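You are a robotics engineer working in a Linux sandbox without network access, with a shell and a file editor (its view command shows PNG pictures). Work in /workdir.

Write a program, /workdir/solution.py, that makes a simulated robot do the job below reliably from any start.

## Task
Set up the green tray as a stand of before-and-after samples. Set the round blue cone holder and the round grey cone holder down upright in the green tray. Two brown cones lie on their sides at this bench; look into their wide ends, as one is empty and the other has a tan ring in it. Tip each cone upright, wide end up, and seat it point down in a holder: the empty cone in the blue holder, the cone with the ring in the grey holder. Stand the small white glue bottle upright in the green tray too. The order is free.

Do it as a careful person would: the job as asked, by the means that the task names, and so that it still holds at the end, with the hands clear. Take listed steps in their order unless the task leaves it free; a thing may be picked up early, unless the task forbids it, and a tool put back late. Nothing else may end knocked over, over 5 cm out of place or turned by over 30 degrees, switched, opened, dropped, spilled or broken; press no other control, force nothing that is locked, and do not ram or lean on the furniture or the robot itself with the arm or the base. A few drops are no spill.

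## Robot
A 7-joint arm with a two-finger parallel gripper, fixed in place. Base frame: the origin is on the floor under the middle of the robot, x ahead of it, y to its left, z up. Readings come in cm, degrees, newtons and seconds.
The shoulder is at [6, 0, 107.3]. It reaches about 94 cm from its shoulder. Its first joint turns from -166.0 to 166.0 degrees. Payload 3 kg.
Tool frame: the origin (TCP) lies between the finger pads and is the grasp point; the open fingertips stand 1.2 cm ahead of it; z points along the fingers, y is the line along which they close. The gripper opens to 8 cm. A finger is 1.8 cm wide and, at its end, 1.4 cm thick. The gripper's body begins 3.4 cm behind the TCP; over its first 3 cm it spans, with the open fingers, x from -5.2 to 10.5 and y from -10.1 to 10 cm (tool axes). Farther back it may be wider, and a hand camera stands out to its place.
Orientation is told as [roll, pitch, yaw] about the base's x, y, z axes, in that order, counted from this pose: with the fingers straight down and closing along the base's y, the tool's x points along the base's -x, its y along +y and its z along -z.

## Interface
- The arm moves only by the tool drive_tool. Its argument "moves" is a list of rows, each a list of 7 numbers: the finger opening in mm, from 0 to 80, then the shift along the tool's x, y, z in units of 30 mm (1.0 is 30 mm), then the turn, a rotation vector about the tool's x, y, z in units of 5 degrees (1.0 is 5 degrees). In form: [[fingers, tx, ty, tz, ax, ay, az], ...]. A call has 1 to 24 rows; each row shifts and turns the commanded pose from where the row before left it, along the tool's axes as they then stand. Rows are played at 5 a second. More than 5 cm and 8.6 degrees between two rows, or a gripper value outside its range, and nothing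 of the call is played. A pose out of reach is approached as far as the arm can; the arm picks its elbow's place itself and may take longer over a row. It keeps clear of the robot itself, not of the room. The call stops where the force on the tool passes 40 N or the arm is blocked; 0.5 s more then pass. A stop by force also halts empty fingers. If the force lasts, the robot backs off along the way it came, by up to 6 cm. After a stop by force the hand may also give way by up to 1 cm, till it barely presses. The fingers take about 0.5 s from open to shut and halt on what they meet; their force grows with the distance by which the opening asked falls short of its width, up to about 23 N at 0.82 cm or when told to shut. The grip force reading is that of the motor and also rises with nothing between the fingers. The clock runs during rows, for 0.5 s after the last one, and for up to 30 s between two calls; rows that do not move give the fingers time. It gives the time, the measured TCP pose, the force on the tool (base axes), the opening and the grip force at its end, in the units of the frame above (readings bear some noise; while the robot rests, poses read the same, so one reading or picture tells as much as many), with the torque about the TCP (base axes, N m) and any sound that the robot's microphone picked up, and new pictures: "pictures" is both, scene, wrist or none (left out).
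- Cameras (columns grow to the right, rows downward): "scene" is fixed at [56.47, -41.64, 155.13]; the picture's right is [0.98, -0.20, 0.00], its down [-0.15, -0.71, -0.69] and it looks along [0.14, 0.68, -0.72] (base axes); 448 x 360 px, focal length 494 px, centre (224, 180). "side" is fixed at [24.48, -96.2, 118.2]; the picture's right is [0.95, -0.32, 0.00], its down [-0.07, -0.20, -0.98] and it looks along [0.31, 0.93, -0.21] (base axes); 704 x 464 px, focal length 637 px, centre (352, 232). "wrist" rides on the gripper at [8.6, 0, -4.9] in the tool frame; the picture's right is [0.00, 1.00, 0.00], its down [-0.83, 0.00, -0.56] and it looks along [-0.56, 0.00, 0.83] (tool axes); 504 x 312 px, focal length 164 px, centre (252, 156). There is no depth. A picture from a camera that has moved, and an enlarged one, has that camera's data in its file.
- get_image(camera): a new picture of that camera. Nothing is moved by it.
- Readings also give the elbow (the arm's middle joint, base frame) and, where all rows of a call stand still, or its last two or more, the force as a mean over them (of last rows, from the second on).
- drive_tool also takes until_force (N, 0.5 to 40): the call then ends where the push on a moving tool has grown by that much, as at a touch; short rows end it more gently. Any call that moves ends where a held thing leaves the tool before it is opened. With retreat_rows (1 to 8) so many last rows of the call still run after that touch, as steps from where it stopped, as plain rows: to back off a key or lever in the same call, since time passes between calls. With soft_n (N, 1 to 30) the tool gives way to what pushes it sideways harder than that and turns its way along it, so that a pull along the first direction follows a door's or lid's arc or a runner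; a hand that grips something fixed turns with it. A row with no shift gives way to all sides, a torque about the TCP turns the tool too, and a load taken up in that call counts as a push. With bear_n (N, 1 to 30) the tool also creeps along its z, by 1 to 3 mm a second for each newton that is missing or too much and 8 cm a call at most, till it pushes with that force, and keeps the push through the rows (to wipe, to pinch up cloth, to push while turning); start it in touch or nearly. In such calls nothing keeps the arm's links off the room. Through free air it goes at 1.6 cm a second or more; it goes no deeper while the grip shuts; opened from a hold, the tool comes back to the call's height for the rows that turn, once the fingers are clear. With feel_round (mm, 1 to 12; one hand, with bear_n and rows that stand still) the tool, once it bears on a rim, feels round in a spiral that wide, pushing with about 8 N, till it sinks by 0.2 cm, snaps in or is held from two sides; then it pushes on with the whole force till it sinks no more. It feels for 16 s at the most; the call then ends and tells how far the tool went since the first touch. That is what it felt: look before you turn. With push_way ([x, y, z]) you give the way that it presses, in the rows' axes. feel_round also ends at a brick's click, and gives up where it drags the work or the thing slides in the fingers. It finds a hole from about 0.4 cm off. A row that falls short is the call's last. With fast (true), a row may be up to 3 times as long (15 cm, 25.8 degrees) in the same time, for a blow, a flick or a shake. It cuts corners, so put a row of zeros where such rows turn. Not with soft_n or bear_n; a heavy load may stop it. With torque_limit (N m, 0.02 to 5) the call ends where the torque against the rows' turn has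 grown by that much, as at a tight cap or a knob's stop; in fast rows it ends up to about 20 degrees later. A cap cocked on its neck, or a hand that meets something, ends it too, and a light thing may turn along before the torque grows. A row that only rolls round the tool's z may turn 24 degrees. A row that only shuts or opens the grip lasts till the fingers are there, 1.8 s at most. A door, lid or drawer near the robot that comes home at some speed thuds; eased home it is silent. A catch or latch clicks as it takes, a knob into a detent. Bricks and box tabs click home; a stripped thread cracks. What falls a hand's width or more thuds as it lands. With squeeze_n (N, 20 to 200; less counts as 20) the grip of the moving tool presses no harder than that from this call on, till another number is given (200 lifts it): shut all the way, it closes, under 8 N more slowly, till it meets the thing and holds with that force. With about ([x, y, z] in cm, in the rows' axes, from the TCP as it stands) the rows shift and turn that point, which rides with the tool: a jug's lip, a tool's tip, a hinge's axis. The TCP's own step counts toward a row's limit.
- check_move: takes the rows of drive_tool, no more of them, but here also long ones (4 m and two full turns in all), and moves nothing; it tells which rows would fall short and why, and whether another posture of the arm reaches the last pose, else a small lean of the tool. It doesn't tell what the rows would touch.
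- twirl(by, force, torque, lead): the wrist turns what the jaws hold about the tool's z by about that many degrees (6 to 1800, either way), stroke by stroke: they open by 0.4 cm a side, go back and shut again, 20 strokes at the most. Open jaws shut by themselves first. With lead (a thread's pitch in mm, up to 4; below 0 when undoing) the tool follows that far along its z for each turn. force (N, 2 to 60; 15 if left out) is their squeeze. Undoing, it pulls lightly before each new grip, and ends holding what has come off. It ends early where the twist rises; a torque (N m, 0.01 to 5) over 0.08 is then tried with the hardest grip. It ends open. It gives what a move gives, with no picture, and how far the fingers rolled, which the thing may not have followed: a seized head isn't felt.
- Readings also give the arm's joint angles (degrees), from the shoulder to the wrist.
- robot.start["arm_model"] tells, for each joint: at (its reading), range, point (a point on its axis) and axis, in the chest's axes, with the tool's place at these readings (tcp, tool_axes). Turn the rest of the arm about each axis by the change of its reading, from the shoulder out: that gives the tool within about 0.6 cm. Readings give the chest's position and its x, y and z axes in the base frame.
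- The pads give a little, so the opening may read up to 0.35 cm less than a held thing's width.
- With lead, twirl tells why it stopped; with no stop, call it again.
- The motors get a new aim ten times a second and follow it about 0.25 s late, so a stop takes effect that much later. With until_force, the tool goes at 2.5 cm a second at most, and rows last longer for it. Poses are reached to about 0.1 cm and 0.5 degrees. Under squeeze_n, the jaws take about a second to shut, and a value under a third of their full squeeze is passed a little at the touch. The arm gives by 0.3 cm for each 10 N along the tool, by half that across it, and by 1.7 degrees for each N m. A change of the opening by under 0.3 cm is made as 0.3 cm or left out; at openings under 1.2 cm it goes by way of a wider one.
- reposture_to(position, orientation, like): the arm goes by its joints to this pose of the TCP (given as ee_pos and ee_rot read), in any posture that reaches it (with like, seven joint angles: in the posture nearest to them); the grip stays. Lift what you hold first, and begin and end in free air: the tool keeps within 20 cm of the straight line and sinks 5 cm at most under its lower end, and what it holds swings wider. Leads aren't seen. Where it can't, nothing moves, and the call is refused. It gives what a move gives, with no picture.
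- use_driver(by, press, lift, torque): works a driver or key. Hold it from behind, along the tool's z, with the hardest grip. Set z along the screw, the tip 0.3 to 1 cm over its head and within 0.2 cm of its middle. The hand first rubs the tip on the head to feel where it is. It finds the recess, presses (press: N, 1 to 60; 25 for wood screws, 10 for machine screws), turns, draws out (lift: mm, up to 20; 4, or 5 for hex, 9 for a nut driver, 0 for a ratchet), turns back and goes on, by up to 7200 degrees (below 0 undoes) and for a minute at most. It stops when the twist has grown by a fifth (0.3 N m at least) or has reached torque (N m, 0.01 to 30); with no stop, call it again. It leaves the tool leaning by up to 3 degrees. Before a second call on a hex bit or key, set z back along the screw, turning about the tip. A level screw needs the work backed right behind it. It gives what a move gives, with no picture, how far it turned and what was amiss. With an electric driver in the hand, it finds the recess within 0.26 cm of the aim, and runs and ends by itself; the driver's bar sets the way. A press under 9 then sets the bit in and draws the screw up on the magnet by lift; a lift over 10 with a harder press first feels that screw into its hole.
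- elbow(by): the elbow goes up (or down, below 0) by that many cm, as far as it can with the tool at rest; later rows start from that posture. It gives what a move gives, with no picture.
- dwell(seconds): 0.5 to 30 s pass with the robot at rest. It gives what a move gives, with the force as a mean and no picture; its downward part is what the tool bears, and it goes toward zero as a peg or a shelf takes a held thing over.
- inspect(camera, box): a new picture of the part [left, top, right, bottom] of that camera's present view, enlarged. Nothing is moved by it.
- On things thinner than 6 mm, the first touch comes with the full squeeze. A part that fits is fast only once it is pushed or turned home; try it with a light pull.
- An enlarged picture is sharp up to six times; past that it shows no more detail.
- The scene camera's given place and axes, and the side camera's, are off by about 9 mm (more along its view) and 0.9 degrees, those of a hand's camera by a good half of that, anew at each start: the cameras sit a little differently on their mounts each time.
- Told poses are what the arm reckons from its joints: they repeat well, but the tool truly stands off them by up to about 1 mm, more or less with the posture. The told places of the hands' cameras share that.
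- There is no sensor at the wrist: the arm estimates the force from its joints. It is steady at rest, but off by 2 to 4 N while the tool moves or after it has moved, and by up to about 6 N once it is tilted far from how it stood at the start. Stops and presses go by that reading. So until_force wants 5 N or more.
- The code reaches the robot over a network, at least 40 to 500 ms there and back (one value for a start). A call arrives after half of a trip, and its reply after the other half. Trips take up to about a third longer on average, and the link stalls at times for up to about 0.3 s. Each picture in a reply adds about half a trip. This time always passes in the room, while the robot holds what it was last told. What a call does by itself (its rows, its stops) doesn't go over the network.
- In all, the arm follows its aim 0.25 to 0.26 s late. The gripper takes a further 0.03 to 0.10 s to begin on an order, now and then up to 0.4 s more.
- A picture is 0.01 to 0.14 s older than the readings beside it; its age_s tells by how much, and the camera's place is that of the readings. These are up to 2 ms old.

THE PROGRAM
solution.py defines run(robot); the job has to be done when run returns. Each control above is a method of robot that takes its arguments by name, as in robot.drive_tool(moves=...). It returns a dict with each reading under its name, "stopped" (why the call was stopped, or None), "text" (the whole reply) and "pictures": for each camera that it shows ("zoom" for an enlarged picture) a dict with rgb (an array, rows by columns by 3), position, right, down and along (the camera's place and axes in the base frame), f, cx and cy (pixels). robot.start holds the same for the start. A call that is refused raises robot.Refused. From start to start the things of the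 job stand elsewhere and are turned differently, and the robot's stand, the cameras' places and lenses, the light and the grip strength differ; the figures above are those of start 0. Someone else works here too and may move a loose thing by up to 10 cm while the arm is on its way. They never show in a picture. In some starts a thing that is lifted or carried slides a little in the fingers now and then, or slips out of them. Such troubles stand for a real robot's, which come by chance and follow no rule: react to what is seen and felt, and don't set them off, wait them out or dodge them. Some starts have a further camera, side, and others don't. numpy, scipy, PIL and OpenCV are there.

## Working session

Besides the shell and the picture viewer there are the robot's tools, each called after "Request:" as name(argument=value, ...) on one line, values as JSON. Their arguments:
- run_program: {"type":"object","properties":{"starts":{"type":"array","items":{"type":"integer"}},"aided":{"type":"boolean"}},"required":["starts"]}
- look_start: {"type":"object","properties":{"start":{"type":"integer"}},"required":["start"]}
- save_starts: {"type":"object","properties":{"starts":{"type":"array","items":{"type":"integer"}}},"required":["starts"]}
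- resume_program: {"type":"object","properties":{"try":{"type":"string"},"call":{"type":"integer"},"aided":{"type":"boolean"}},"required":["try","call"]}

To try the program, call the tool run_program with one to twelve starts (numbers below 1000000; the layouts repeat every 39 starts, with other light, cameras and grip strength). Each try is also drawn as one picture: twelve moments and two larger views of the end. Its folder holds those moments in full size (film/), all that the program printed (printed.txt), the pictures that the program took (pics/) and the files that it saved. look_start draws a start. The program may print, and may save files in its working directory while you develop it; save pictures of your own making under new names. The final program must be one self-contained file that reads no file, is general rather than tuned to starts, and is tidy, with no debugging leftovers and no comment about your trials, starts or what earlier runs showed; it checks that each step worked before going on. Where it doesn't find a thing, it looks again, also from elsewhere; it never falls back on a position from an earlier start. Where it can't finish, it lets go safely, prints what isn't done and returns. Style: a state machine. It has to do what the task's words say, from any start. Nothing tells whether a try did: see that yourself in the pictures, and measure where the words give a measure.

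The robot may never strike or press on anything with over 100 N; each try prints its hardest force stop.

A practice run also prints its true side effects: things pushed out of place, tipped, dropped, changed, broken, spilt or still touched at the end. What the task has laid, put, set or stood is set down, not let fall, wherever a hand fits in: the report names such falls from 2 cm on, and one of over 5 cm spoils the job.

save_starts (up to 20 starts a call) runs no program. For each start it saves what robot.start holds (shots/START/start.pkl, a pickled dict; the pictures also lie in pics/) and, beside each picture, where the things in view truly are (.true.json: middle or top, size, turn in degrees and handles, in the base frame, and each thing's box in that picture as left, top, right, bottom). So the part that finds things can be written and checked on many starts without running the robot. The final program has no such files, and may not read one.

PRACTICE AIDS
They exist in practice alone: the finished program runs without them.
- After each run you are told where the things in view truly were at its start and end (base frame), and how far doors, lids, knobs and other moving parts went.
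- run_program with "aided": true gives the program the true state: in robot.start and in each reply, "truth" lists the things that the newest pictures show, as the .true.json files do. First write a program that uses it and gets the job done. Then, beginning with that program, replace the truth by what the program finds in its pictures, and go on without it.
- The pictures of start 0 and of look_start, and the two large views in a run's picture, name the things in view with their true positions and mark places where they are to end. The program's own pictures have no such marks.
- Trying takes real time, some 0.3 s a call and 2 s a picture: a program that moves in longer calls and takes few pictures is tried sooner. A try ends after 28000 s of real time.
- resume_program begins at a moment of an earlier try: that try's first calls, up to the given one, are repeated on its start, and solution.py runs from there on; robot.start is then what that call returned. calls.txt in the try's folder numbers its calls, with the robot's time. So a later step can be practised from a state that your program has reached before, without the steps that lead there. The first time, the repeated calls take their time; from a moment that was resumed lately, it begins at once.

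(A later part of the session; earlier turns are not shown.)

Request:
run_program(starts=[53,56,61,63,64,66,68,69,70,73,78,84], aided=true)

```text
start 53: the program ran to its end; ended at 10 s after 9 calls; force stops 0; side effects: none; picture: runs/009_start53/film.png
truly, at the start (base frame, cm): cone holder middle [34.2, 85.3, 77.6], turned 76.0 degrees; green packing tray top [13.8, 62.8, 75.4], turned 0.0 degrees; cone holder middle [47.1, 75.1, 77.6], turned 123.0 degrees; brown cone middle [45.2, 54.6, 76.8], turned 75.0 degrees; blue cone holder top [34.2, 85.3, 75.5], turned 76.0 degrees; finished cone middle [8.4, 55.5, 77.2], turned 175.0 degrees; grey cone holder top [47.1, 75.1, 75.5], turned 123.0 degrees; glue bottle middle [57.2, 52.2, 80.4], turned 48.0 degrees
truly, at the end (base frame, cm): cone holder middle [34.2, 85.3, 77.6], turned 76.0 degrees; green packing tray top [13.8, 62.8, 75.4], turned 0.0 degrees; cone holder middle [47.1, 75.1, 77.6], turned 123.0 degrees; brown cone middle [45.2, 54.6, 76.8], turned 75.0 degrees; blue cone holder top [34.2, 85.3, 75.5], turned 76.0 degrees; finished cone middle [8.4, 55.5, 77.2], turned 175.0 degrees; grey cone holder top [47.1, 75.1, 75.5], turned 123.0 degrees; glue bottle middle [57.2, 52.2, 80.4], turned 48.0 degrees; green packing tray middle [13.8, 62.8, 77.5], turned 0.0 degrees; black backpack middle [-14.2, 74.6, 82.5], turned 0.0 degrees; tied cable coil middle [4.0, 91.5, 75.8], turned -60.0 degrees

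start 56: the program ran to its end; ended at 7 s after 9 calls; force stops 0; side effects: none; picture: runs/009_start56/film.png
truly, at the start (base frame, cm): cone holder middle [58.9, 62.7, 77.6], turned 19.0 degrees; green packing tray top [13.0, 66.0, 75.4], turned 0.0 degrees; cone holder middle [33.0, 56.0, 77.6], turned 0.0 degrees; brown cone middle [45.2, 54.6, 76.8], turned 75.0 degrees; blue cone holder top [58.9, 62.7, 75.5], turned 19.0 degrees; finished cone middle [7.6, 58.7, 77.2], turned 175.0 degrees; grey cone holder top [33.0, 56.0, 75.5], turned 0.0 degrees; glue bottle middle [51.3, 74.1, 80.4], turned -21.0 degrees
truly, at the end (base frame, cm): cone holder middle [58.9, 62.7, 77.6], turned 19.0 degrees; green packing tray top [13.0, 66.0, 75.4], turned 0.0 degrees; cone holder middle [33.0, 56.0, 77.6], turned 0.0 degrees; brown cone middle [45.2, 54.6, 76.8], turned 75.0 degrees; blue cone holder top [58.9, 62.7, 75.5], turned 19.0 degrees; finished cone middle [7.6, 58.7, 77.2], turned 175.0 degrees; grey cone holder top [33.0, 56.0, 75.5], turned 0.0 degrees; glue bottle middle [51.3, 74.1, 80.4], turned -21.0 degrees; green packing tray middle [13.0, 66.0, 77.5], turned 0.0 degrees; black backpack middle [-14.2, 74.6, 82.5], turned 0.0 degrees; tied cable coil middle [4.0, 91.5, 75.8], turned -60.0 degrees

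start 61: the program ran to its end; ended at 9 s after 9 calls; force stops 0; side effects: none; picture: runs/009_start61/film.png
truly, at the start (base frame, cm): cone holder middle [43.3, 68.8, 77.6], turned -42.0 degrees; green packing tray top [13.0, 66.0, 75.4], turned 0.0 degrees; cone holder middle [33.0, 56.0, 77.6], turned 0.0 degrees; brown cone middle [45.2, 54.6, 76.8], turned 75.0 degrees; blue cone holder top [43.3, 68.8, 75.5], turned -42.0 degrees; finished cone middle [7.6, 58.7, 77.2], turned 175.0 degrees; grey cone holder top [33.0, 56.0, 75.5], turned 0.0 degrees; glue bottle middle [66.1, 53.8, 80.4], turned 0.0 degrees
truly, at the end (base frame, cm): cone holder middle [43.3, 68.8, 77.6], turned -42.0 degrees; green packing tray top [13.0, 66.0, 75.4], turned 0.0 degrees; cone holder middle [33.0, 56.0, 77.6], turned 0.0 degrees; brown cone middle [45.2, 54.6, 76.8], turned 75.0 degrees; blue cone holder top [43.3, 68.8, 75.5], turned -42.0 degrees; finished cone middle [7.6, 58.7, 77.2], turned 175.0 degrees; grey cone holder top [33.0, 56.0, 75.5], turned 0.0 degrees; glue bottle middle [66.1, 53.8, 80.4], turned 0.0 degrees; green packing tray middle [13.0, 66.0, 77.5], turned 0.0 degrees; black backpack middle [-14.2, 74.6, 82.5], turned 0.0 degrees; tied cable coil middle [4.0, 91.5, 75.8], turned -60.0 degrees

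start 63: the program ran to its end; ended at 10 s after 9 calls; force stops 0; side effects: none; picture: runs/009_start63/film.png
truly, at the start (base frame, cm): cone holder middle [85.7, 39.0, 77.6], turned 151.0 degrees; green packing tray top [55.9, 37.5, 75.4], turned -45.0 degrees; cone holder middle [62.9, 16.3, 77.6], turned -45.0 degrees; brown cone middle [70.6, 6.6, 76.8], turned 30.0 degrees; blue cone holder top [85.7, 39.0, 75.5], turned 151.0 degrees; finished cone middle [46.9, 36.1, 77.2], turned 130.0 degrees; grey cone holder top [62.9, 16.3, 75.5], turned -45.0 degrees; glue bottle middle [92.5, -0.6, 80.4], turned -104.0 degrees; black backpack middle [42.7, 62.8, 82.5], turned -45.0 degrees; green packing tray middle [55.9, 37.5, 77.5], turned -45.0 degrees; backpack strap middle [26.4, 42.3, 67.6]; backpack strap middle [20.3, 48.2, 64.6]; tied cable coil middle [67.5, 61.9, 75.8], turned -105.0 degrees; drill cable middle [26.4, 51.6, 58.5]
truly, at the end (base frame, cm): cone holder middle [85.7, 39.0, 77.6], turned 151.0 degrees; green packing tray top [55.9, 37.5, 75.4], turned -45.0 degrees; cone holder middle [62.9, 16.3, 77.6], turned -45.0 degrees; brown cone middle [70.6, 6.6, 76.8], turned 30.0 degrees; blue cone holder top [85.7, 39.0, 75.5], turned 151.0 degrees; finished cone middle [46.9, 36.1, 77.2], turned 130.0 degrees; grey cone holder top [62.9, 16.3, 75.5], turned -45.0 degrees; glue bottle middle [92.5, -0.6, 80.4], turned -104.0 degrees; tan ring middle [93.4, -10.7, 77.5], turned -162.0 degrees; tan ring middle [92.3, -12.3, 77.1], turned -119.0 degrees; tan ring middle [90.6, -14.9, 75.8], turned 124.0 degrees; tan ring middle [97.2, -7.5, 77.3], turned 146.0 degrees; tan ring middle [97.7, -7.4, 75.8], turned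 -107.0 degrees; tan ring middle [101.9, -2.8, 78.4], turned 155.0 degrees; tan ring middle [104.2, -1.6, 81.0], turned 56.0 degrees; tan ring middle [101.9, -2.8, 77.2], turned 157.0 degrees

start 64: the program ran to its end; ended at 8 s after 9 calls; force stops 0; side effects: none; picture: runs/009_start64/film.png
truly, at the start (base frame, cm): cone holder middle [45.1, 67.9, 77.6], turned 115.0 degrees; green packing tray top [13.0, 66.0, 75.4], turned 0.0 degrees; cone holder middle [33.0, 56.0, 77.6], turned 0.0 degrees; brown cone middle [45.2, 54.6, 76.8], turned 75.0 degrees; blue cone holder top [45.1, 67.9, 75.5], turned 115.0 degrees; finished cone middle [7.6, 58.7, 77.2], turned 175.0 degrees; grey cone holder top [33.0, 56.0, 75.5], turned 0.0 degrees; glue bottle middle [66.2, 61.4, 80.4], turned 86.0 degrees; green packing tray middle [13.0, 66.0, 77.5], turned 0.0 degrees; black backpack middle [-14.2, 74.6, 82.5], turned 0.0 degrees; backpack strap middle [-11.2, 48.6, 67.6]
truly, at the end (base frame, cm): cone holder middle [45.1, 67.9, 77.6], turned 115.0 degrees; green packing tray top [13.0, 66.0, 75.4], turned 0.0 degrees; cone holder middle [33.0, 56.0, 77.6], turned 0.0 degrees; brown cone middle [45.2, 54.6, 76.8], turned 75.0 degrees; blue cone holder top [45.1, 67.9, 75.5], turned 115.0 degrees; finished cone middle [7.6, 58.7, 77.2], turned 175.0 degrees; grey cone holder top [33.0, 56.0, 75.5], turned 0.0 degrees; glue bottle middle [66.2, 61.4, 80.4], turned 86.0 degrees; tan ring middle [74.0, 56.6, 77.1], turned -74.0 degrees; tan ring middle [73.6, 58.5, 77.5], turned -117.0 degrees; tan ring middle [74.6, 53.6, 75.8], turned 169.0 degrees; tan ring middle [74.0, 63.5, 77.3], turned -169.0 degrees; tan ring middle [74.3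, 63.9, 75.8], turned -62.0 degrees

start 66: the program ran to its end; ended at 8 s after 9 calls; force stops 0; side effects: none; picture: runs/009_start66/film.png
truly, at the start (base frame, cm): cone holder middle [75.6, 45.3, 77.6], turned 27.0 degrees; green packing tray top [53.3, 35.1, 75.4], turned 136.0 degrees; cone holder middle [62.9, 16.3, 77.6], turned -45.0 degrees; brown cone middle [70.6, 6.6, 76.8], turned 30.0 degrees; blue cone holder top [75.6, 45.3, 75.5], turned 27.0 degrees; finished cone middle [62.3, 36.5, 77.2], turned -49.0 degrees; grey cone holder top [62.9, 16.3, 75.5], turned -45.0 degrees; glue bottle middle [82.9, -6.3, 80.4], turned 79.0 degrees; green packing tray middle [53.3, 35.1, 77.5], turned 136.0 degrees
truly, at the end (base frame, cm): cone holder middle [75.6, 45.3, 77.6], turned 27.0 degrees; green packing tray top [53.3, 35.1, 75.4], turned 136.0 degrees; cone holder middle [62.9, 16.3, 77.6], turned -45.0 degrees; brown cone middle [70.6, 6.6, 76.8], turned 30.0 degrees; blue cone holder top [75.6, 45.3, 75.5], turned 27.0 degrees; finished cone middle [62.3, 36.5, 77.2], turned -49.0 degrees; grey cone holder top [62.9, 16.3, 75.5], turned -45.0 degrees; glue bottle middle [82.9, -6.3, 80.4], turned 79.0 degrees; green packing tray middle [53.3, 35.1, 77.5], turned 136.0 degrees; black backpack middle [42.7, 62.8, 82.5], turned -45.0 degrees; tied cable coil middle [67.5, 61.9, 75.8], turned -105.0 degrees; orange box middle [81.8, 67.7, 117.0], turned -39.0 degrees; blue label box middle [89.1, 61.5, 115.9], turned -39.0 degrees; marker pen middle [71.9, 75.4, 115.4], turned -49.0 degrees; marker pen middle [96.4, 50.4, 115.4], turned -42.0 degrees

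start 68: the program ran to its end; ended at 8 s after 9 calls; force stops 0; side effects: none; picture: runs/009_start68/film.png
truly, at the start (base frame, cm): cone holder middle [34.8, 86.0, 77.6], turned 43.0 degrees; green packing tray top [13.0, 71.0, 75.4], turned 0.0 degrees; cone holder middle [33.0, 61.0, 77.6], turned 0.0 degrees; brown cone middle [45.2, 59.6, 76.8], turned 75.0 degrees; blue cone holder top [34.8, 86.0, 75.5], turned 43.0 degrees; finished cone middle [7.6, 63.7, 77.2], turned 175.0 degrees; grey cone holder top [33.0, 61.0, 75.5], turned 0.0 degrees; glue bottle middle [48.8, 75.5, 80.4], turned -158.0 degrees; green packing tray middle [13.0, 71.0, 77.5], turned 0.0 degrees; backpack strap middle [-11.2, 53.6, 67.6]; black backpack middle [-14.2, 79.6, 82.5], turned 0.0 degrees
truly, at the end (base frame, cm): cone holder middle [34.8, 86.0, 77.6], turned 43.0 degrees; green packing tray top [13.0, 71.0, 75.4], turned 0.0 degrees; cone holder middle [33.0, 61.0, 77.6], turned 0.0 degrees; brown cone middle [45.2, 59.6, 76.8], turned 75.0 degrees; blue cone holder top [34.8, 86.0, 75.5], turned 43.0 degrees; finished cone middle [7.6, 63.7, 77.2], turned 175.0 degrees; grey cone holder top [33.0, 61.0, 75.5], turned 0.0 degrees; glue bottle middle [48.8, 75.5, 80.4], turned -158.0 degrees; tan ring middle [74.0, 61.6, 77.1], turned -74.0 degrees; tan ring middle [74.6, 58.6, 75.8], turned 169.0 degrees; tan ring middle [73.6, 63.5, 77.5], turned -117.0 degrees

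start 69: the program ran to its end; ended at 8 s after 9 calls; force stops 0; side effects: none; picture: runs/009_start69/film.png
truly, at the start (base frame, cm): cone holder middle [92.2, 17.0, 77.6], turned 1.0 degrees; green packing tray top [56.6, 38.5, 75.4], turned -47.0 degrees; cone holder middle [74.0, 23.8, 77.6], turned 136.0 degrees; brown cone middle [70.6, 6.7, 76.8], turned 30.0 degrees; blue cone holder top [92.2, 17.0, 75.5], turned 1.0 degrees; finished cone middle [47.5, 37.4, 77.2], turned 128.0 degrees; grey cone holder top [74.0, 23.8, 75.5], turned 136.0 degrees; glue bottle middle [80.2, -4.2, 80.4], turned 55.0 degrees
truly, at the end (base frame, cm): cone holder middle [92.2, 17.0, 77.6], turned 1.0 degrees; green packing tray top [56.6, 38.5, 75.4], turned -47.0 degrees; cone holder middle [74.0, 23.8, 77.6], turned 136.0 degrees; brown cone middle [70.6, 6.7, 76.8], turned 30.0 degrees; blue cone holder top [92.2, 17.0, 75.5], turned 1.0 degrees; finished cone middle [47.5, 37.4, 77.2], turned 128.0 degrees; grey cone holder top [74.0, 23.8, 75.5], turned 136.0 degrees; glue bottle middle [80.2, -4.2, 80.4], turned 55.0 degrees; green packing tray middle [56.6, 38.5, 77.5], turned -47.0 degrees; black backpack middle [42.7, 62.8, 82.5], turned -45.0 degrees; tied cable coil middle [67.5, 61.9, 75.8], turned -105.0 degrees; marker pen middle [71.9, 75.5, 115.4], turned -49.0 degrees; blue label box middle [89.1, 61.6, 115.9], turned -39.0 degrees; marker pen middle [96.4, 50.5, 115.4], turned -42.0 degrees

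start 70: the program ran to its end; ended at 10 s after 9 calls; force stops 0; side effects: none; picture: runs/009_start70/film.png
truly, at the start (base frame, cm): cone holder middle [89.4, 35.2, 77.6], turned 83.0 degrees; green packing tray top [55.8, 37.5, 75.4], turned -45.0 degrees; cone holder middle [62.9, 16.3, 77.6], turned -45.0 degrees; brown cone middle [70.6, 6.7, 76.8], turned 30.0 degrees; blue cone holder top [89.4, 35.2, 75.5], turned 83.0 degrees; finished cone middle [46.9, 36.2, 77.2], turned 130.0 degrees; grey cone holder top [62.9, 16.3, 75.5], turned -45.0 degrees; glue bottle middle [99.4, 5.8, 80.4], turned -50.0 degrees
truly, at the end (base frame, cm): cone holder middle [89.4, 35.2, 77.6], turned 83.0 degrees; green packing tray top [55.8, 37.5, 75.4], turned -45.0 degrees; cone holder middle [62.9, 16.3, 77.6], turned -45.0 degrees; brown cone middle [70.6, 6.7, 76.8], turned 30.0 degrees; blue cone holder top [89.4, 35.2, 75.5], turned 83.0 degrees; finished cone middle [46.9, 36.2, 77.2], turned 130.0 degrees; grey cone holder top [62.9, 16.3, 75.5], turned -45.0 degrees; glue bottle middle [99.4, 5.8, 80.4], turned -50.0 degrees; green packing tray middle [55.8, 37.5, 77.5], turned -45.0 degrees; black backpack middle [42.7, 62.8, 82.5], turned -45.0 degrees; tied cable coil middle [67.5, 61.9, 75.8], turned -105.0 degrees; orange box middle [81.8, 67.7, 117.0], turned -39.0 degrees; blue label box middle [89.1, 61.6, 115.9], turned -39.0 degrees; marker pen middle [96.4, 50.5, 115.4], turned -42.0 degrees

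start 73: the program ran to its end; ended at 8 s after 9 calls; force stops 0; side effects: none; picture: runs/009_start73/film.png
truly, at the start (base frame, cm): cone holder middle [52.0, 67.1, 77.6], turned -3.0 degrees; green packing tray top [13.0, 66.0, 75.4], turned 0.0 degrees; cone holder middle [33.0, 56.0, 77.6], turned 0.0 degrees; brown cone middle [45.2, 54.6, 76.8], turned 75.0 degrees; blue cone holder top [52.0, 67.1, 75.5], turned -3.0 degrees; finished cone middle [7.6, 58.7, 77.2], turned 175.0 degrees; grey cone holder top [33.0, 56.0, 75.5], turned 0.0 degrees; glue bottle middle [60.7, 51.8, 80.4], turned -70.0 degrees
truly, at the end (base frame, cm): cone holder middle [52.0, 67.1, 77.6], turned -3.0 degrees; green packing tray top [13.0, 66.0, 75.4], turned 0.0 degrees; cone holder middle [33.0, 56.0, 77.6], turned 0.0 degrees; brown cone middle [45.2, 54.6, 76.8], turned 75.0 degrees; blue cone holder top [52.0, 67.1, 75.5], turned -3.0 degrees; finished cone middle [7.6, 58.7, 77.2], turned 175.0 degrees; grey cone holder top [33.0, 56.0, 75.5], turned 0.0 degrees; glue bottle middle [60.7, 51.8, 80.4], turned -70.0 degrees; green packing tray middle [13.0, 66.0, 77.5], turned 0.0 degrees; black backpack middle [-14.2, 74.6, 82.5], turned 0.0 degrees; tied cable coil middle [4.0, 91.5, 75.8], turned -60.0 degrees

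start 78: the program ran to its end; ended at 9 s after 9 calls; force stops 0; side effects: none; picture: runs/009_start78/film.png
truly, at the start (base frame, cm): cone holder middle [92.5, 20.8, 77.6], turned -44.0 degrees; green packing tray top [53.3, 32.1, 75.4], turned -47.0 degrees; cone holder middle [80.0, 23.6, 77.6], turned 64.0 degrees; brown cone middle [70.6, 6.7, 76.8], turned 30.0 degrees; blue cone holder top [92.5, 20.8, 75.5], turned -44.0 degrees; finished cone middle [44.3, 31.1, 77.2], turned 128.0 degrees; grey cone holder top [80.0, 23.6, 75.5], turned 64.0 degrees; glue bottle middle [96.2, 8.9, 80.4], turned 178.0 degrees; green packing tray middle [53.3, 32.1, 77.5], turned -47.0 degrees
truly, at the end (base frame, cm): cone holder middle [92.5, 20.8, 77.6], turned -44.0 degrees; green packing tray top [53.3, 32.1, 75.4], turned -47.0 degrees; cone holder middle [80.0, 23.6, 77.6], turned 64.0 degrees; brown cone middle [70.6, 6.7, 76.8], turned 30.0 degrees; blue cone holder top [92.5, 20.8, 75.5], turned -44.0 degrees; finished cone middle [44.3, 31.1, 77.2], turned 128.0 degrees; grey cone holder top [80.0, 23.6, 75.5], turned 64.0 degrees; glue bottle middle [96.2, 8.9, 80.4], turned 178.0 degrees; green packing tray middle [53.3, 32.1, 77.5], turned -47.0 degrees; black backpack middle [42.7, 62.8, 82.5], turned -45.0 degrees; tied cable coil middle [67.5, 61.9, 75.8], turned -105.0 degrees; orange box middle [81.8, 67.7, 117.0], turned -39.0 degrees; blue label box middle [89.1, 61.6, 115.9], turned -39.0 degrees; marker pen middle [96.4, 50.5, 115.4], turned -42.0 degrees; marker pen middle [71.9, 75.5, 115.4], turned -49.0 degrees

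start 84: the program ran to its end; ended at 8 s after 9 calls; force stops 0; side effects: none; picture: runs/009_start84/film.png
truly, at the start (base frame, cm): cone holder middle [55.6, 71.5, 77.6], turned 10.0 degrees; green packing tray top [17.9, 69.0, 75.4], turned 84.0 degrees; cone holder middle [43.3, 69.0, 77.6], turned 160.0 degrees; brown cone middle [45.2, 54.6, 76.8], turned 75.0 degrees; blue cone holder top [55.6, 71.5, 75.5], turned 10.0 degrees; finished cone middle [24.6, 62.9, 77.2], turned -101.0 degrees; glue bottle middle [63.8, 51.1, 80.4], turned 0.0 degrees; backpack strap middle [-11.2, 48.6, 67.6]; black backpack middle [-14.2, 74.6, 82.5], turned 0.0 degrees; drill feed lever middle [-35.3, 68.7, 111.5], turned to -0.0 degrees (shut 0.0, open 75.0); backpack strap middle [-19.7, 48.5, 64.6]; drill quill middle [-42.0, 63.0, 102.0], slid to -0.0 (shut 0.0, open 4.6); drill chuck middle [-42.0, 63.0, 95.0], turned to 0.0 degrees (shut 0.0, open 360.0)
truly, at the end (base frame, cm): cone holder middle [55.6, 71.5, 77.6], turned 10.0 degrees; green packing tray top [17.9, 69.0, 75.4], turned 84.0 degrees; cone holder middle [43.3, 69.0, 77.6], turned 160.0 degrees; brown cone middle [45.2, 54.6, 76.8], turned 75.0 degrees; blue cone holder top [55.6, 71.5, 75.5], turned 10.0 degrees; finished cone middle [24.6, 62.9, 77.2], turned -101.0 degrees; grey cone holder top [43.3, 69.0, 75.5], turned 160.0 degrees; glue bottle middle [63.8, 51.1, 80.4], turned 0.0 degrees; tan ring middle [74.0, 56.6, 77.1], turned -74.0 degrees; tan ring middle [74.6, 53.6, 75.8], turned 169.0 degrees; tan ring middle [73.6, 58.5, 77.5], turned -117.0 degrees
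truly, parts that move: drill feed lever turns from 0 (shut) to 75 (open) degrees: -0 at the start, -0 to -0 on the way, -0 at the end; drill quill slides from 0 (shut) to 46 (open) mm: -0 at the start, -0 to -0 on the way, -0 at the end; drill chuck turns from 0 (shut) to 360 (open) degrees: 0 at the start, 0 to 0 on the way, 0 at the end
```

```bash
cd /workdir; ls; cat src/a_geometry.py
```

```text
dev.py
exp
pics
runs
shots
solution.py
src
start0
tools.py
v
"""Set up the green tray as a stand of before-and-after samples.

The hand camera finds the tray, the holders, the cones and the glue bottle by fitting
their known shapes to its pictures. A planner then picks, for one thing at a time, a grip
and a place that the arm can reach without touching anything else. A state machine
carries each step out, checks it by touch and by sight, and plans anew from what it sees.

Lengths are in cm, angles in degrees, and poses are 4 x 4 matrices in the base frame.
"""
import itertools
from dataclasses import dataclass, replace

import cv2
import numpy as np
from scipy.optimize import least_squares
from scipy.spatial import ConvexHull
from scipy.spatial.transform import Rotation

BENCH_Z = 75.0
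TRAY_FLOOR = 0.4                        # thickness of the tray's floor
TRAY_INNER = np.array([11.3, 13.8])     # half sides of the tray's floor
TRAY_OUTER = np.array([13.0, 15.5])     # half sides of the tray's rim
TRAY_HEIGHT = 5.0
HOLDER_HEIGHT = 5.2
CONE_LENGTH = 9.9
CONE_SLOPE = 19.0                       # between a cone's axis and its flats
CONE_SEAT = 0.45                        # height of a seated cone's point over the holder's foot
PAD_MIDDLE = 0.28                       # the pads' middle lies this far ahead of the TCP
FULL_OPENING = 8.0
UP = np.array([0.0, 0.0, 1.0])


# ---------------------------------------------------------------- poses

def shift(x=0.0, y=0.0, z=0.0):
    """Translations; the arguments may be arrays."""
    xyz = np.stack(np.broadcast_arrays(x, y, z), -1)
    pose = np.tile(np.eye(4), xyz.shape[:-1] + (1, 1))
    pose[..., :3, 3] = xyz
    return pose


def twist(rotvec):
    """Rotations by vectors in degrees."""
    rotvec = np.asarray(rotvec, float)
    pose = shift(np.zeros(rotvec.shape[:-1]))
    matrix = Rotation.from_rotvec(rotvec.reshape(-1, 3), degrees=True).as_matrix()
    pose[..., :3, :3] = matrix.reshape(rotvec.shape[:-1] + (3, 3))
    return pose


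def turn(axis, angle):
    """Rotations about the axis 'x', 'y' or 'z'; the angle may be an array."""
    return twist(np.multiply.outer(angle, np.eye(3)["xyz".index(axis)]))


def inverse(pose):
    return np.linalg.inv(pose)


def apply(pose, points):
    """Points (P, 3) moved by one pose or by a stack of poses."""
    return points @ np.swapaxes(pose[..., :3, :3], -1, -2) + pose[..., None, :3, 3]


def unit(vectors):
    return vectors / np.maximum(np.linalg.norm(vectors, axis=-1, keepdims=True), 1e-9)


def dot(a, b):
    return np.sum(a * b, -1)


def heading(vector):
    return np.degrees(np.arctan2(vector[..., 1], vector[..., 0]))


def wrap(angle, middle=0.0):
    return (angle - middle + 180.0) % 360.0 - 180.0 + middle


def lean(pose):
    """Angle between a pose's z axis and the vertical."""
    return np.degrees(np.arccos(np.clip(pose[..., 2, 2], -1.0, 1.0)))


def difference(a, b):
    """Distance and angle between two poses."""
    angle = np.degrees(Rotation.from_matrix(a[:3, :3].T @ b[:3, :3]).magnitude())
    return np.linalg.norm(a[:3, 3] - b[:3, 3]), angle


def grid(*axes):
    """All combinations of the given values, as one array for each axis."""
    return [a.ravel() for a in np.meshgrid(*axes, indexing="ij")]


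FINGERS_DOWN = turn("y", 180.0)


# ---------------------------------------------------------------- shapes

def oval(half_x, z, half_y=None, corners=24):
    angle = np.linspace(0.0, 2 * np.pi, corners, endpoint=False)
    return np.column_stack([half_x * np.cos(angle), (half_y or half_x) * np.sin(angle),
                            np.full(corners, z)])


def box(xs, ys, zs):
    return np.column_stack(grid(xs, ys, zs)).astype(float)


def rounded_rectangle(half, radius, z):
    points = oval(radius, z) @ turn("z", 7.5)[:3, :3]
    points[:, :2] += np.sign(points[:, :2]) * (half - radius)
    return points


class Convex:
    """A convex solid: its corners, its face planes and points along its edges."""

    def __init__(self, *corner_sets):
        self.corners = np.vstack(corner_sets)
        hull = ConvexHull(self.corners)
        self.planes = np.unique(hull.equations.round(4), axis=0)
        self.low, self.high = self.corners.min(0), self.corners.max(0)
        samples = [self.corners]
        for face, corner in itertools.product(range(len(hull.simplices)), range(3)):
            neighbour = hull.neighbors[face, corner]
            if hull.equations[face, :3] @ hull.equations[neighbour, :3] < 0.999:
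                a, b = self.corners[np.delete(hull.simplices[face], corner)]
                samples.append(np.linspace(a, b, int(np.linalg.norm(b - a) / 0.8) + 2))
        samples = np.vstack(samples)
        self.points = samples[np.unique((samples / 0.7).round(), axis=0, return_index=True)[1]]

    def distance(self, points, horizon):
        """Distance from the solid, erring low; the horizon for points farther than that."""
        result = np.full(points.shape[:-1], horizon, dtype=np.float32)
        near = np.all((points > self.low - horizon) & (points < self.high + horizon), -1)
        inside = (points[near] @ self.planes[:, :3].T + self.planes[:, 3]).max(-1)
        result[near] = np.minimum(inside, horizon)
        return result


class Shape:
    """A union of convex parts. Creases are (loop, normal): edges seen when they face the camera."""

    def __init__(self, parts, creases=(), solids=None):
        self.parts, self.creases = parts, creases
        self.solids = solids or parts
        self.points = np.vstack([solid.points for solid in self.solids])
        corners = np.vstack([part.corners for part in parts])
        self.middle = (corners.min(0) + corners.max(0)) / 2
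        self.radius = np.linalg.norm(corners - self.middle, axis=1).max()

    def distance(self, points, horizon):
        return np.min([solid.distance(points, horizon) for solid in self.solids], axis=0)


def tray_walls():
    walls = []
    for (along, across), side in itertools.product([(0, 1), (1, 0)], (-1, 1)):
        low = box(side * (TRAY_INNER[across] + np.array([0.0, 0.6])),
                  [-TRAY_INNER[along], TRAY_INNER[along]], [0.0])
        high = box(side * (TRAY_OUTER[across] - np.array([0.0, 0.9])),
                   [-TRAY_OUTER[along], TRAY_OUTER[along]], [TRAY_HEIGHT])
        walls.append(Convex(np.vstack([low, high])[:, [across, along, 2]]))
    return walls


TRAY = Shape([Convex(rounded_rectangle(TRAY_INNER + 0.4, 1.6, 0.0),
                     rounded_rectangle(TRAY_OUTER, 2.0, TRAY_HEIGHT - 0.3),
                     rounded_rectangle(TRAY_OUTER, 2.0, TRAY_HEIGHT))], solids=tray_walls())
HOLDER = Shape([Convex(oval(4.0, 0.0), oval(4.0, 0.65), oval(2.85, 1.1)),
                Convex(oval(2.85, 1.1), oval(2.77, HOLDER_HEIGHT))],
               creases=[(oval(2.15, HOLDER_HEIGHT, corners=6), UP), (oval(2.75, HOLDER_HEIGHT), UP)])
CONE = Shape([Convex(oval(0.17, 0.0, corners=6), oval(4.1, CONE_LENGTH, corners=6))])
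BOTTLE = Shape([Convex(oval(1.55, 0.0, 1.0), oval(1.7, 0.2, 1.15), oval(1.7, 4.4, 1.15),
                       oval(1.45, 5.4, 1.0), oval(0.65, 6.25, 0.6)),
                Convex(oval(0.77, 6.3), oval(0.77, 7.2), oval(0.38, 7.5)),
                Convex(oval(0.38, 7.5, corners=12), oval(0.12, 10.8, corners=12))])


def fingertip(opening, side):
    ys = side * (opening / 2 + np.array([0.0, 1.4]))
    return Convex(box([-0.9, 0.9], ys, [-0.65, 0.9]), box([-0.6, 0.6], ys, [1.2]))


def finger_shank(opening, side):
    return Convex(box([-0.9, 0.9], side * (opening / 2 + np.array([0.6, 1.5])), [-0.65]),
                  box([-1.05, 1.05], side * (opening / 2 + np.array([0.9, 2.65])), [-2.3, -3.4]))


HAND_BODY = [
    Convex(box([-1.9, 1.9], [-9.7, 9.7], [-3.4]), box([-2.3, 2.3], [-10.3, 10.3], [-4.6]),
           box([-3.1, 3.1], [-10.1, 10.1], [-10.8])),                                   # palm
    Convex(box([-5.3, -2.0], [-1.7, 1.7], [-4.2, -8.2])),                               # counterweight
    Convex(box([7.4, 11.2], [-1.4, 1.4], [-4.6, -8.2])),                                # camera
    Convex(box([2.5], [-0.6, 0.6], [-8.6, -9.9]), box([8.5], [-0.6, 0.6], [-6.4, -7.7])),  # its rod
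    Convex(box([-4.4, 4.4], [-9.3, 4.4], [-10.5, -15.5])),                              # last link
]
```

```bash
cd /workdir; cat src/b_vision.py; cat dev.py; cat tools.py
```

```text
# ---------------------------------------------------------------- pictures

class View:
    """A picture and its camera. A hand camera's picture also knows the tool's pose."""

    def __init__(self, picture, mount=None):
        self.rgb = picture["rgb"]
        self.size = np.array(self.rgb.shape[1::-1])
        self.f = picture["f"]
        self.centre = np.array([picture["cx"], picture["cy"]]) - 0.5
        self.told = shift(*picture["position"])
        axes = np.column_stack([picture[name] for name in ("right", "down", "along")])
        self.told[:3, :3] = Rotation.from_matrix(axes).as_matrix()
        self.tool = None if mount is None else self.told @ inverse(mount)
        self.camera = self.told
        self.smooth = cv2.GaussianBlur(np.sqrt(self.rgb.astype(np.float32) + 8.0), (0, 0), 0.8)
        self.grain = 0.03 + np.median(np.linalg.norm(np.diff(self.smooth, axis=1), axis=-1))
        self.cover = np.zeros(self.rgb.shape[:2], np.uint8)
        self.responses = None

    def project(self, points):
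        """Pixels of points; those behind the camera land far outside the picture."""
        local = (points - self.camera[:3, 3]) @ self.camera[:3, :3]
        return self.centre + self.f * local[..., :2] / np.maximum(local[..., 2:], 0.5)

    def scale(self, point):
        """Pixels for each cm at a point."""
        return self.f / max((point - self.camera[:3, 3]) @ self.camera[:3, 2], 0.5)

    def sample(self, image, pixels, smooth=True):
        """Values of an image at pixels given as a two-dimensional array of (column, row)."""
        return cv2.remap(image, pixels.astype(np.float32), None,
                         cv2.INTER_LINEAR if smooth else cv2.INTER_NEAREST)

    def shows(self, pixels, cover=None):
        inside = np.all((pixels > 2) & (pixels < self.size - 3), -1)
        column, row = np.moveaxis(np.clip(pixels, 0, self.size - 1).round().astype(int), -1, 0)
        return inside & ((self.cover if cover is None else cover)[row, column] == 0)

    def hull(self, part, pose):
        """Corners on a convex part's outline, and their pixels."""
        pixels = self.project(apply(pose, part.corners)).astype(np.float32)
        order = cv2.convexHull(pixels, returnPoints=False).ravel()
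        return part.corners[order], pixels[order]

    def mask(self, parts, pose, grow=0):
        """The pixels that the parts cover, grown or shrunk by some pixels."""
        mask = np.zeros_like(self.cover)
        for part in parts:
            pixels = np.clip(self.hull(part, pose)[1], -8000, 8000)
            cv2.fillConvexPoly(mask, (pixels * 8).round().astype(np.int32), 1, shift=3)
        kernel = cv2.getStructuringElement(cv2.MORPH_ELLIPSE, (2 * abs(grow) + 1,) * 2)
        return cv2.dilate(mask, kernel) if grow >= 0 else cv2.erode(mask, kernel)

    def edge_responses(self):
        """How clear an edge lies near each pixel, for each of eight directions across it."""
        if self.responses is None:
            gx = cv2.Sobel(self.smooth, -1, 1, 0, scale=0.125)
            gy = cv2.Sobel(self.smooth, -1, 0, 1, scale=0.125)
            strength = np.sqrt(dot(gx, gx) + dot(gy, gy)) + 1e-6
            clarity = strength ** 2 / (strength ** 2 + (2.5 * self.grain) ** 2)
            maps = []
            for angle in np.arange(8) * np.pi / 8:
                across = np.linalg.norm(gx * np.cos(angle) + gy * np.sin(angle), axis=-1) / strength
                maps.append(cv2.dilate((clarity * across ** 8).astype(np.float32), np.ones((3, 3))))
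            self.responses = np.array(maps)
        return self.responses


def loop_samples(corners, pixels, spacing):
    """Evenly spaced points along a closed loop, with their outward normals in the picture."""
    sides = np.roll(pixels, -1, 0) - pixels
    ends = np.concatenate([[0.0], np.cumsum(np.linalg.norm(sides, axis=1))])
    count = int(np.clip(ends[-1] / spacing, 6, 240))
    where = np.interp((np.arange(count) + 0.5) * ends[-1] / count, ends, np.arange(len(ends)))
    side = np.minimum(where.astype(int), len(sides) - 1)
    points = corners[side] + (where - side)[:, None] * (np.roll(corners, -1, 0) - corners)[side]
    return points, unit(sides[side] @ np.array([[0.0, -1.0], [1.0, 0.0]]))


def outline(view, shape, pose, spacing=4.0):
    """Points of a shape (in its own frame) that show as edges, and their normals in the picture."""
    hulls = [view.hull(part, pose) for part in shape.parts]
    found = []
    for corners, pixels in hulls:
        points, normals = loop_samples(corners, pixels, spacing)
        outer = np.ones(len(points), bool)
        beside = view.project(apply(pose, points)) + normals
        for _, other in hulls:
            if other is not pixels:
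                outward = (np.roll(other, -1, 0) - other) @ np.array([[0.0, -1.0], [1.0, 0.0]])
                outer &= np.any(dot(beside[:, None] - other, outward) > 0, axis=1)
        found.append((points[outer], normals[outer]))
    for loop, normal in shape.creases:
        sight = unit(view.camera[:3, 3] - apply(pose, loop).mean(0))
        if sight @ pose[:3, :3] @ normal > 0.25:
            found.append(loop_samples(loop, view.project(apply(pose, loop)), spacing))
    return tuple(np.vstack(column) for column in zip(*found))


@dataclass
class Edges:
    """Outline points of a shape, and the edges found near them in one picture."""
    view: View
    points: np.ndarray
    normals: np.ndarray
    pixels: np.ndarray
    clear: np.ndarray
    share: float            # how much of the outline the picture shows

    def misses(self, pose):
        return dot(self.view.project(apply(pose, self.points)) - self.pixels, self.normals)


def find_edges(view, shape, pose, span, cover=None):
    """Look up to span cm across the outline for the picture's sharpest nearby edge."""
    points, normals = outline(view, shape, pose)
    pixels = view.project(apply(pose, points))
    shown = view.shows(pixels, cover)
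    if shown.sum() < 4:
        return None
    points, normals, pixels = points[shown], normals[shown], pixels[shown]
    half = int(np.clip(span * view.scale(apply(pose, points).mean(0)), 3, 24))
    steps = np.arange(-half - 2, half + 3)
    across = pixels[:, None] + steps[:, None] * normals[:, None]
    tangents = (normals @ np.array([[0.0, 1.0], [-1.0, 0.0]]))[:, None]
    profile = sum(view.sample(view.smooth, across + k * tangents) for k in (-1.5, 0.0, 1.5)) / 3
    slope = np.linalg.norm(profile[:, 2:] - profile[:, :-2], axis=-1) / 2
    left, middle, right = slope[:, :-2], slope[:, 1:-1], slope[:, 2:]
    peak = (middle >= left) & (middle >= right) & view.shows(across[:, 2:-2], cover)
    merit = peak * np.sqrt(middle) * np.exp(-0.8 * (steps[2:-2] / half) ** 2)
    row, best = np.arange(len(points)), merit.argmax(1)
    left, middle, right = left[row, best], middle[row, best], right[row, best]
    fraction = np.clip(0.5 * (right - left) / np.maximum(2 * middle - left - right, 1e-6), -0.5, 0.5)
    offset = steps[2:-2][best] + fraction
    return Edges(view, points, normals, pixels + offset[:, None] * normals,
                 peak[row, best] & (middle > 1.5 * view.grain), shown.mean())


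def small_motion(values):
    """The pose for a shift (3 values) and a rotation vector (3 values)."""
    return shift(*values[:3]) @ twist(values[3:])


ON_BENCH = np.array([3.0, 3.0, 0.0, 0.0, 0.0, 30.0])    # how freely a thing may shift and turn


@dataclass
class Fit:
    pose: np.ndarray
    support: float = 0.0    # share of the shown outline that lies on an edge
    share: float = 0.0      # how much of the outline the best picture shows


def refine(shape, pose, views, covers=None, freedom=ON_BENCH, pivot=None, spans=(0.8, 0.5, 0.25, 0.2)):
    """Move a shape, as far as its freedom about the pivot allows, till it fits the pictures."""
    covers = covers or [None] * len(views)
    if pivot is None:
        pivot = shift(*apply(pose, shape.middle[None])[0])
    start, free = inverse(pivot) @ pose, freedom > 0
    amounts = np.zeros(free.sum())

    def moved(values):
        motion = np.zeros(6)
        motion[free] = values * freedom[free]
        return pivot @ small_motion(motion) @ start

    def misses(values):
        there = moved(values)
        return np.concatenate([e.misses(there)[e.clear] for e in edges] + [2.0 * values])

    for span in spans:
        edges = [find_edges(v, shape, moved(amounts), span, c) for v, c in zip(views, covers)]
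        edges = [e for e in edges if e is not None]
        if not edges:
            return Fit(pose)
        amounts = least_squares(misses, amounts, loss="cauchy", f_scale=max(0.7, 3 * span),
                                diff_step=None, max_nfev=12).x
    pose = moved(amounts)
    hits = [e.clear & (np.abs(e.misses(pose)) < max(1.2, 0.1 * e.view.scale(pose[:3, 3])))
            for e in edges]
    return Fit(pose, np.concatenate(hits).mean(), max(e.share for e in edges))
import glob, pickle, sys
for f in sorted(glob.glob('/workdir/src/[a-z]_*.py')):
    exec(compile(open(f).read(),f,'exec'))
from tools import montage, L
def mount_of(start):
    m=start['arm_model']; T=shift(*start['ee_pos']); T[:3,:3]=Rotation.from_matrix(np.array(m['tool_axes']).T).as_matrix()
    return inverse(T)@View(start['pictures']['wrist']).told
def true_poses(T):
    out={}
    for t in T:
        n=t['name']
        if n=='green packing tray':
            c=t.get('top',t.get('centre')); out['tray']=(TRAY,shift(c[0],c[1],75)@turn('z',t['yaw']))
        if n in('blue cone holder','grey cone holder'): out[n[:4]]=(HOLDER,shift(t['top'][0],t['top'][1],t['top'][2]-0.5)@turn('z',t['yaw']))
        if n=='glue bottle': out['bottle']=(BOTTLE,shift(*t['centre'])@turn('z',t['yaw'])@turn('x',t['tilt'])@shift(0,0,-5.4))
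        if n in('brown cone','finished cone'): out[n[:5]]=(CONE,shift(*t['centre'])@turn('z',t['yaw'])@turn('x',t['tilt'])@shift(0,0,-4.95))
    return out
def draw(view,items,k=2):
    im=cv2.resize(view.rgb[:,:,::-1],None,fx=k,fy=k,interpolation=cv2.INTER_CUBIC)
    for it in items:
        sh,po=it[:2]; col=it[2] if len(it)>2 else (0,255,255)
        p,n=outline(view,sh,po,3.0)
        for u in view.project(apply(po,p)):
            if abs(u).max()<5000: cv2.circle(im,tuple(np.round((u+0.5)*k-0.5).astype(int)),1,col,-1)
    return im
import pickle, json, numpy as np, cv2
def load(s):
    d=pickle.load(open(f'/workdir/shots/{s}/start.pkl','rb'))
    return d
def truth(s):
    out={}
    T=[]
    for c in ['scene','side','wrist']:
        try: t=json.load(open(f'/workdir/shots/{s}/pics/000_{c}.true.json'))['things']
        except FileNotFoundError: continue
        for x in t:
            key=(x['name'],tuple(x.get('centre',x.get('top'))))
            if key not in out: out[key]=x
    return list(out.values())
def montage(files,out,cols=3,size=None,label=True):
    ims=[]
    for f in files:
        im=cv2.imread(f) if isinstance(f,str) else f
        if size: 
            k=min(size[0]/im.shape[1],size[1]/im.shape[0]); im=cv2.resize(im,None,fx=k,fy=k,interpolation=cv2.INTER_AREA if k<1 else cv2.INTER_CUBIC)
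        if label and isinstance(f,str): cv2.putText(im,f.split('/')[-1],(5,15),0,0.5,(0,255,255),1)
        ims.append(im)
    H=max(i.shape[0] for i in ims); W=max(i.shape[1] for i in ims)
    rows=(len(ims)+cols-1)//cols
    M=np.zeros((rows*H,cols*W,3),np.uint8)
    for i,im in enumerate(ims): M[i//cols*H:i//cols*H+im.shape[0],i%cols*W:i%cols*W+im.shape[1]]=im
    cv2.imwrite(out,M)
def proj(pic,X):
    d=np.asarray(X,float)-pic['position']; z=d@pic['along']
    return np.stack([pic['cx']+pic['f']*(d@pic['right'])/z, pic['cy']+pic['f']*(d@pic['down'])/z],-1)
def planeview(pic,O,ex,ey,xr,yr,s,grid=1,lab=2):
    xs=np.arange(xr[0],xr[1],1/s); ys=np.arange(yr[0],yr[1],1/s)
    X=O+xs[None,:,None]*ex+ys[:,None,None]*ey
    uv=proj(pic,X).astype(np.float32)-0.5
    im=cv2.remap(np.ascontiguousarray(pic['rgb'][:,:,::-1]),uv[...,0],uv[...,1],cv2.INTER_CUBIC)
    if grid:
        ov=im.copy()
        for g in np.arange(np.ceil(xr[0]/grid)*grid,xr[1],grid):
            u=int(round((g-xr[0])*s)); cv2.line(ov,(u,0),(u,im.shape[0]),(0,255,255) if g==0 else (255,255,0),1)
        for g in np.arange(np.ceil(yr[0]/grid)*grid,yr[1],grid):
            v=int(round((g-yr[0])*s)); cv2.line(ov,(0,v),(im.shape[1],v),(0,255,255) if g==0 else (255,255,0),1)
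        im=cv2.addWeighted(im,0.75,ov,0.25,0)
        for g in np.arange(np.ceil(xr[0]/lab)*lab,xr[1],lab): cv2.putText(im,'%g'%g,(int((g-xr[0])*s)+1,10),0,0.4,(0,255,255),1)
        for g in np.arange(np.ceil(yr[0]/lab)*lab,yr[1],lab): cv2.putText(im,'%g'%g,(1,int((g-yr[0])*s)-1),0,0.4,(0,255,255),1)
    return im
def L(f): return pickle.load(open(f,'rb'))
```

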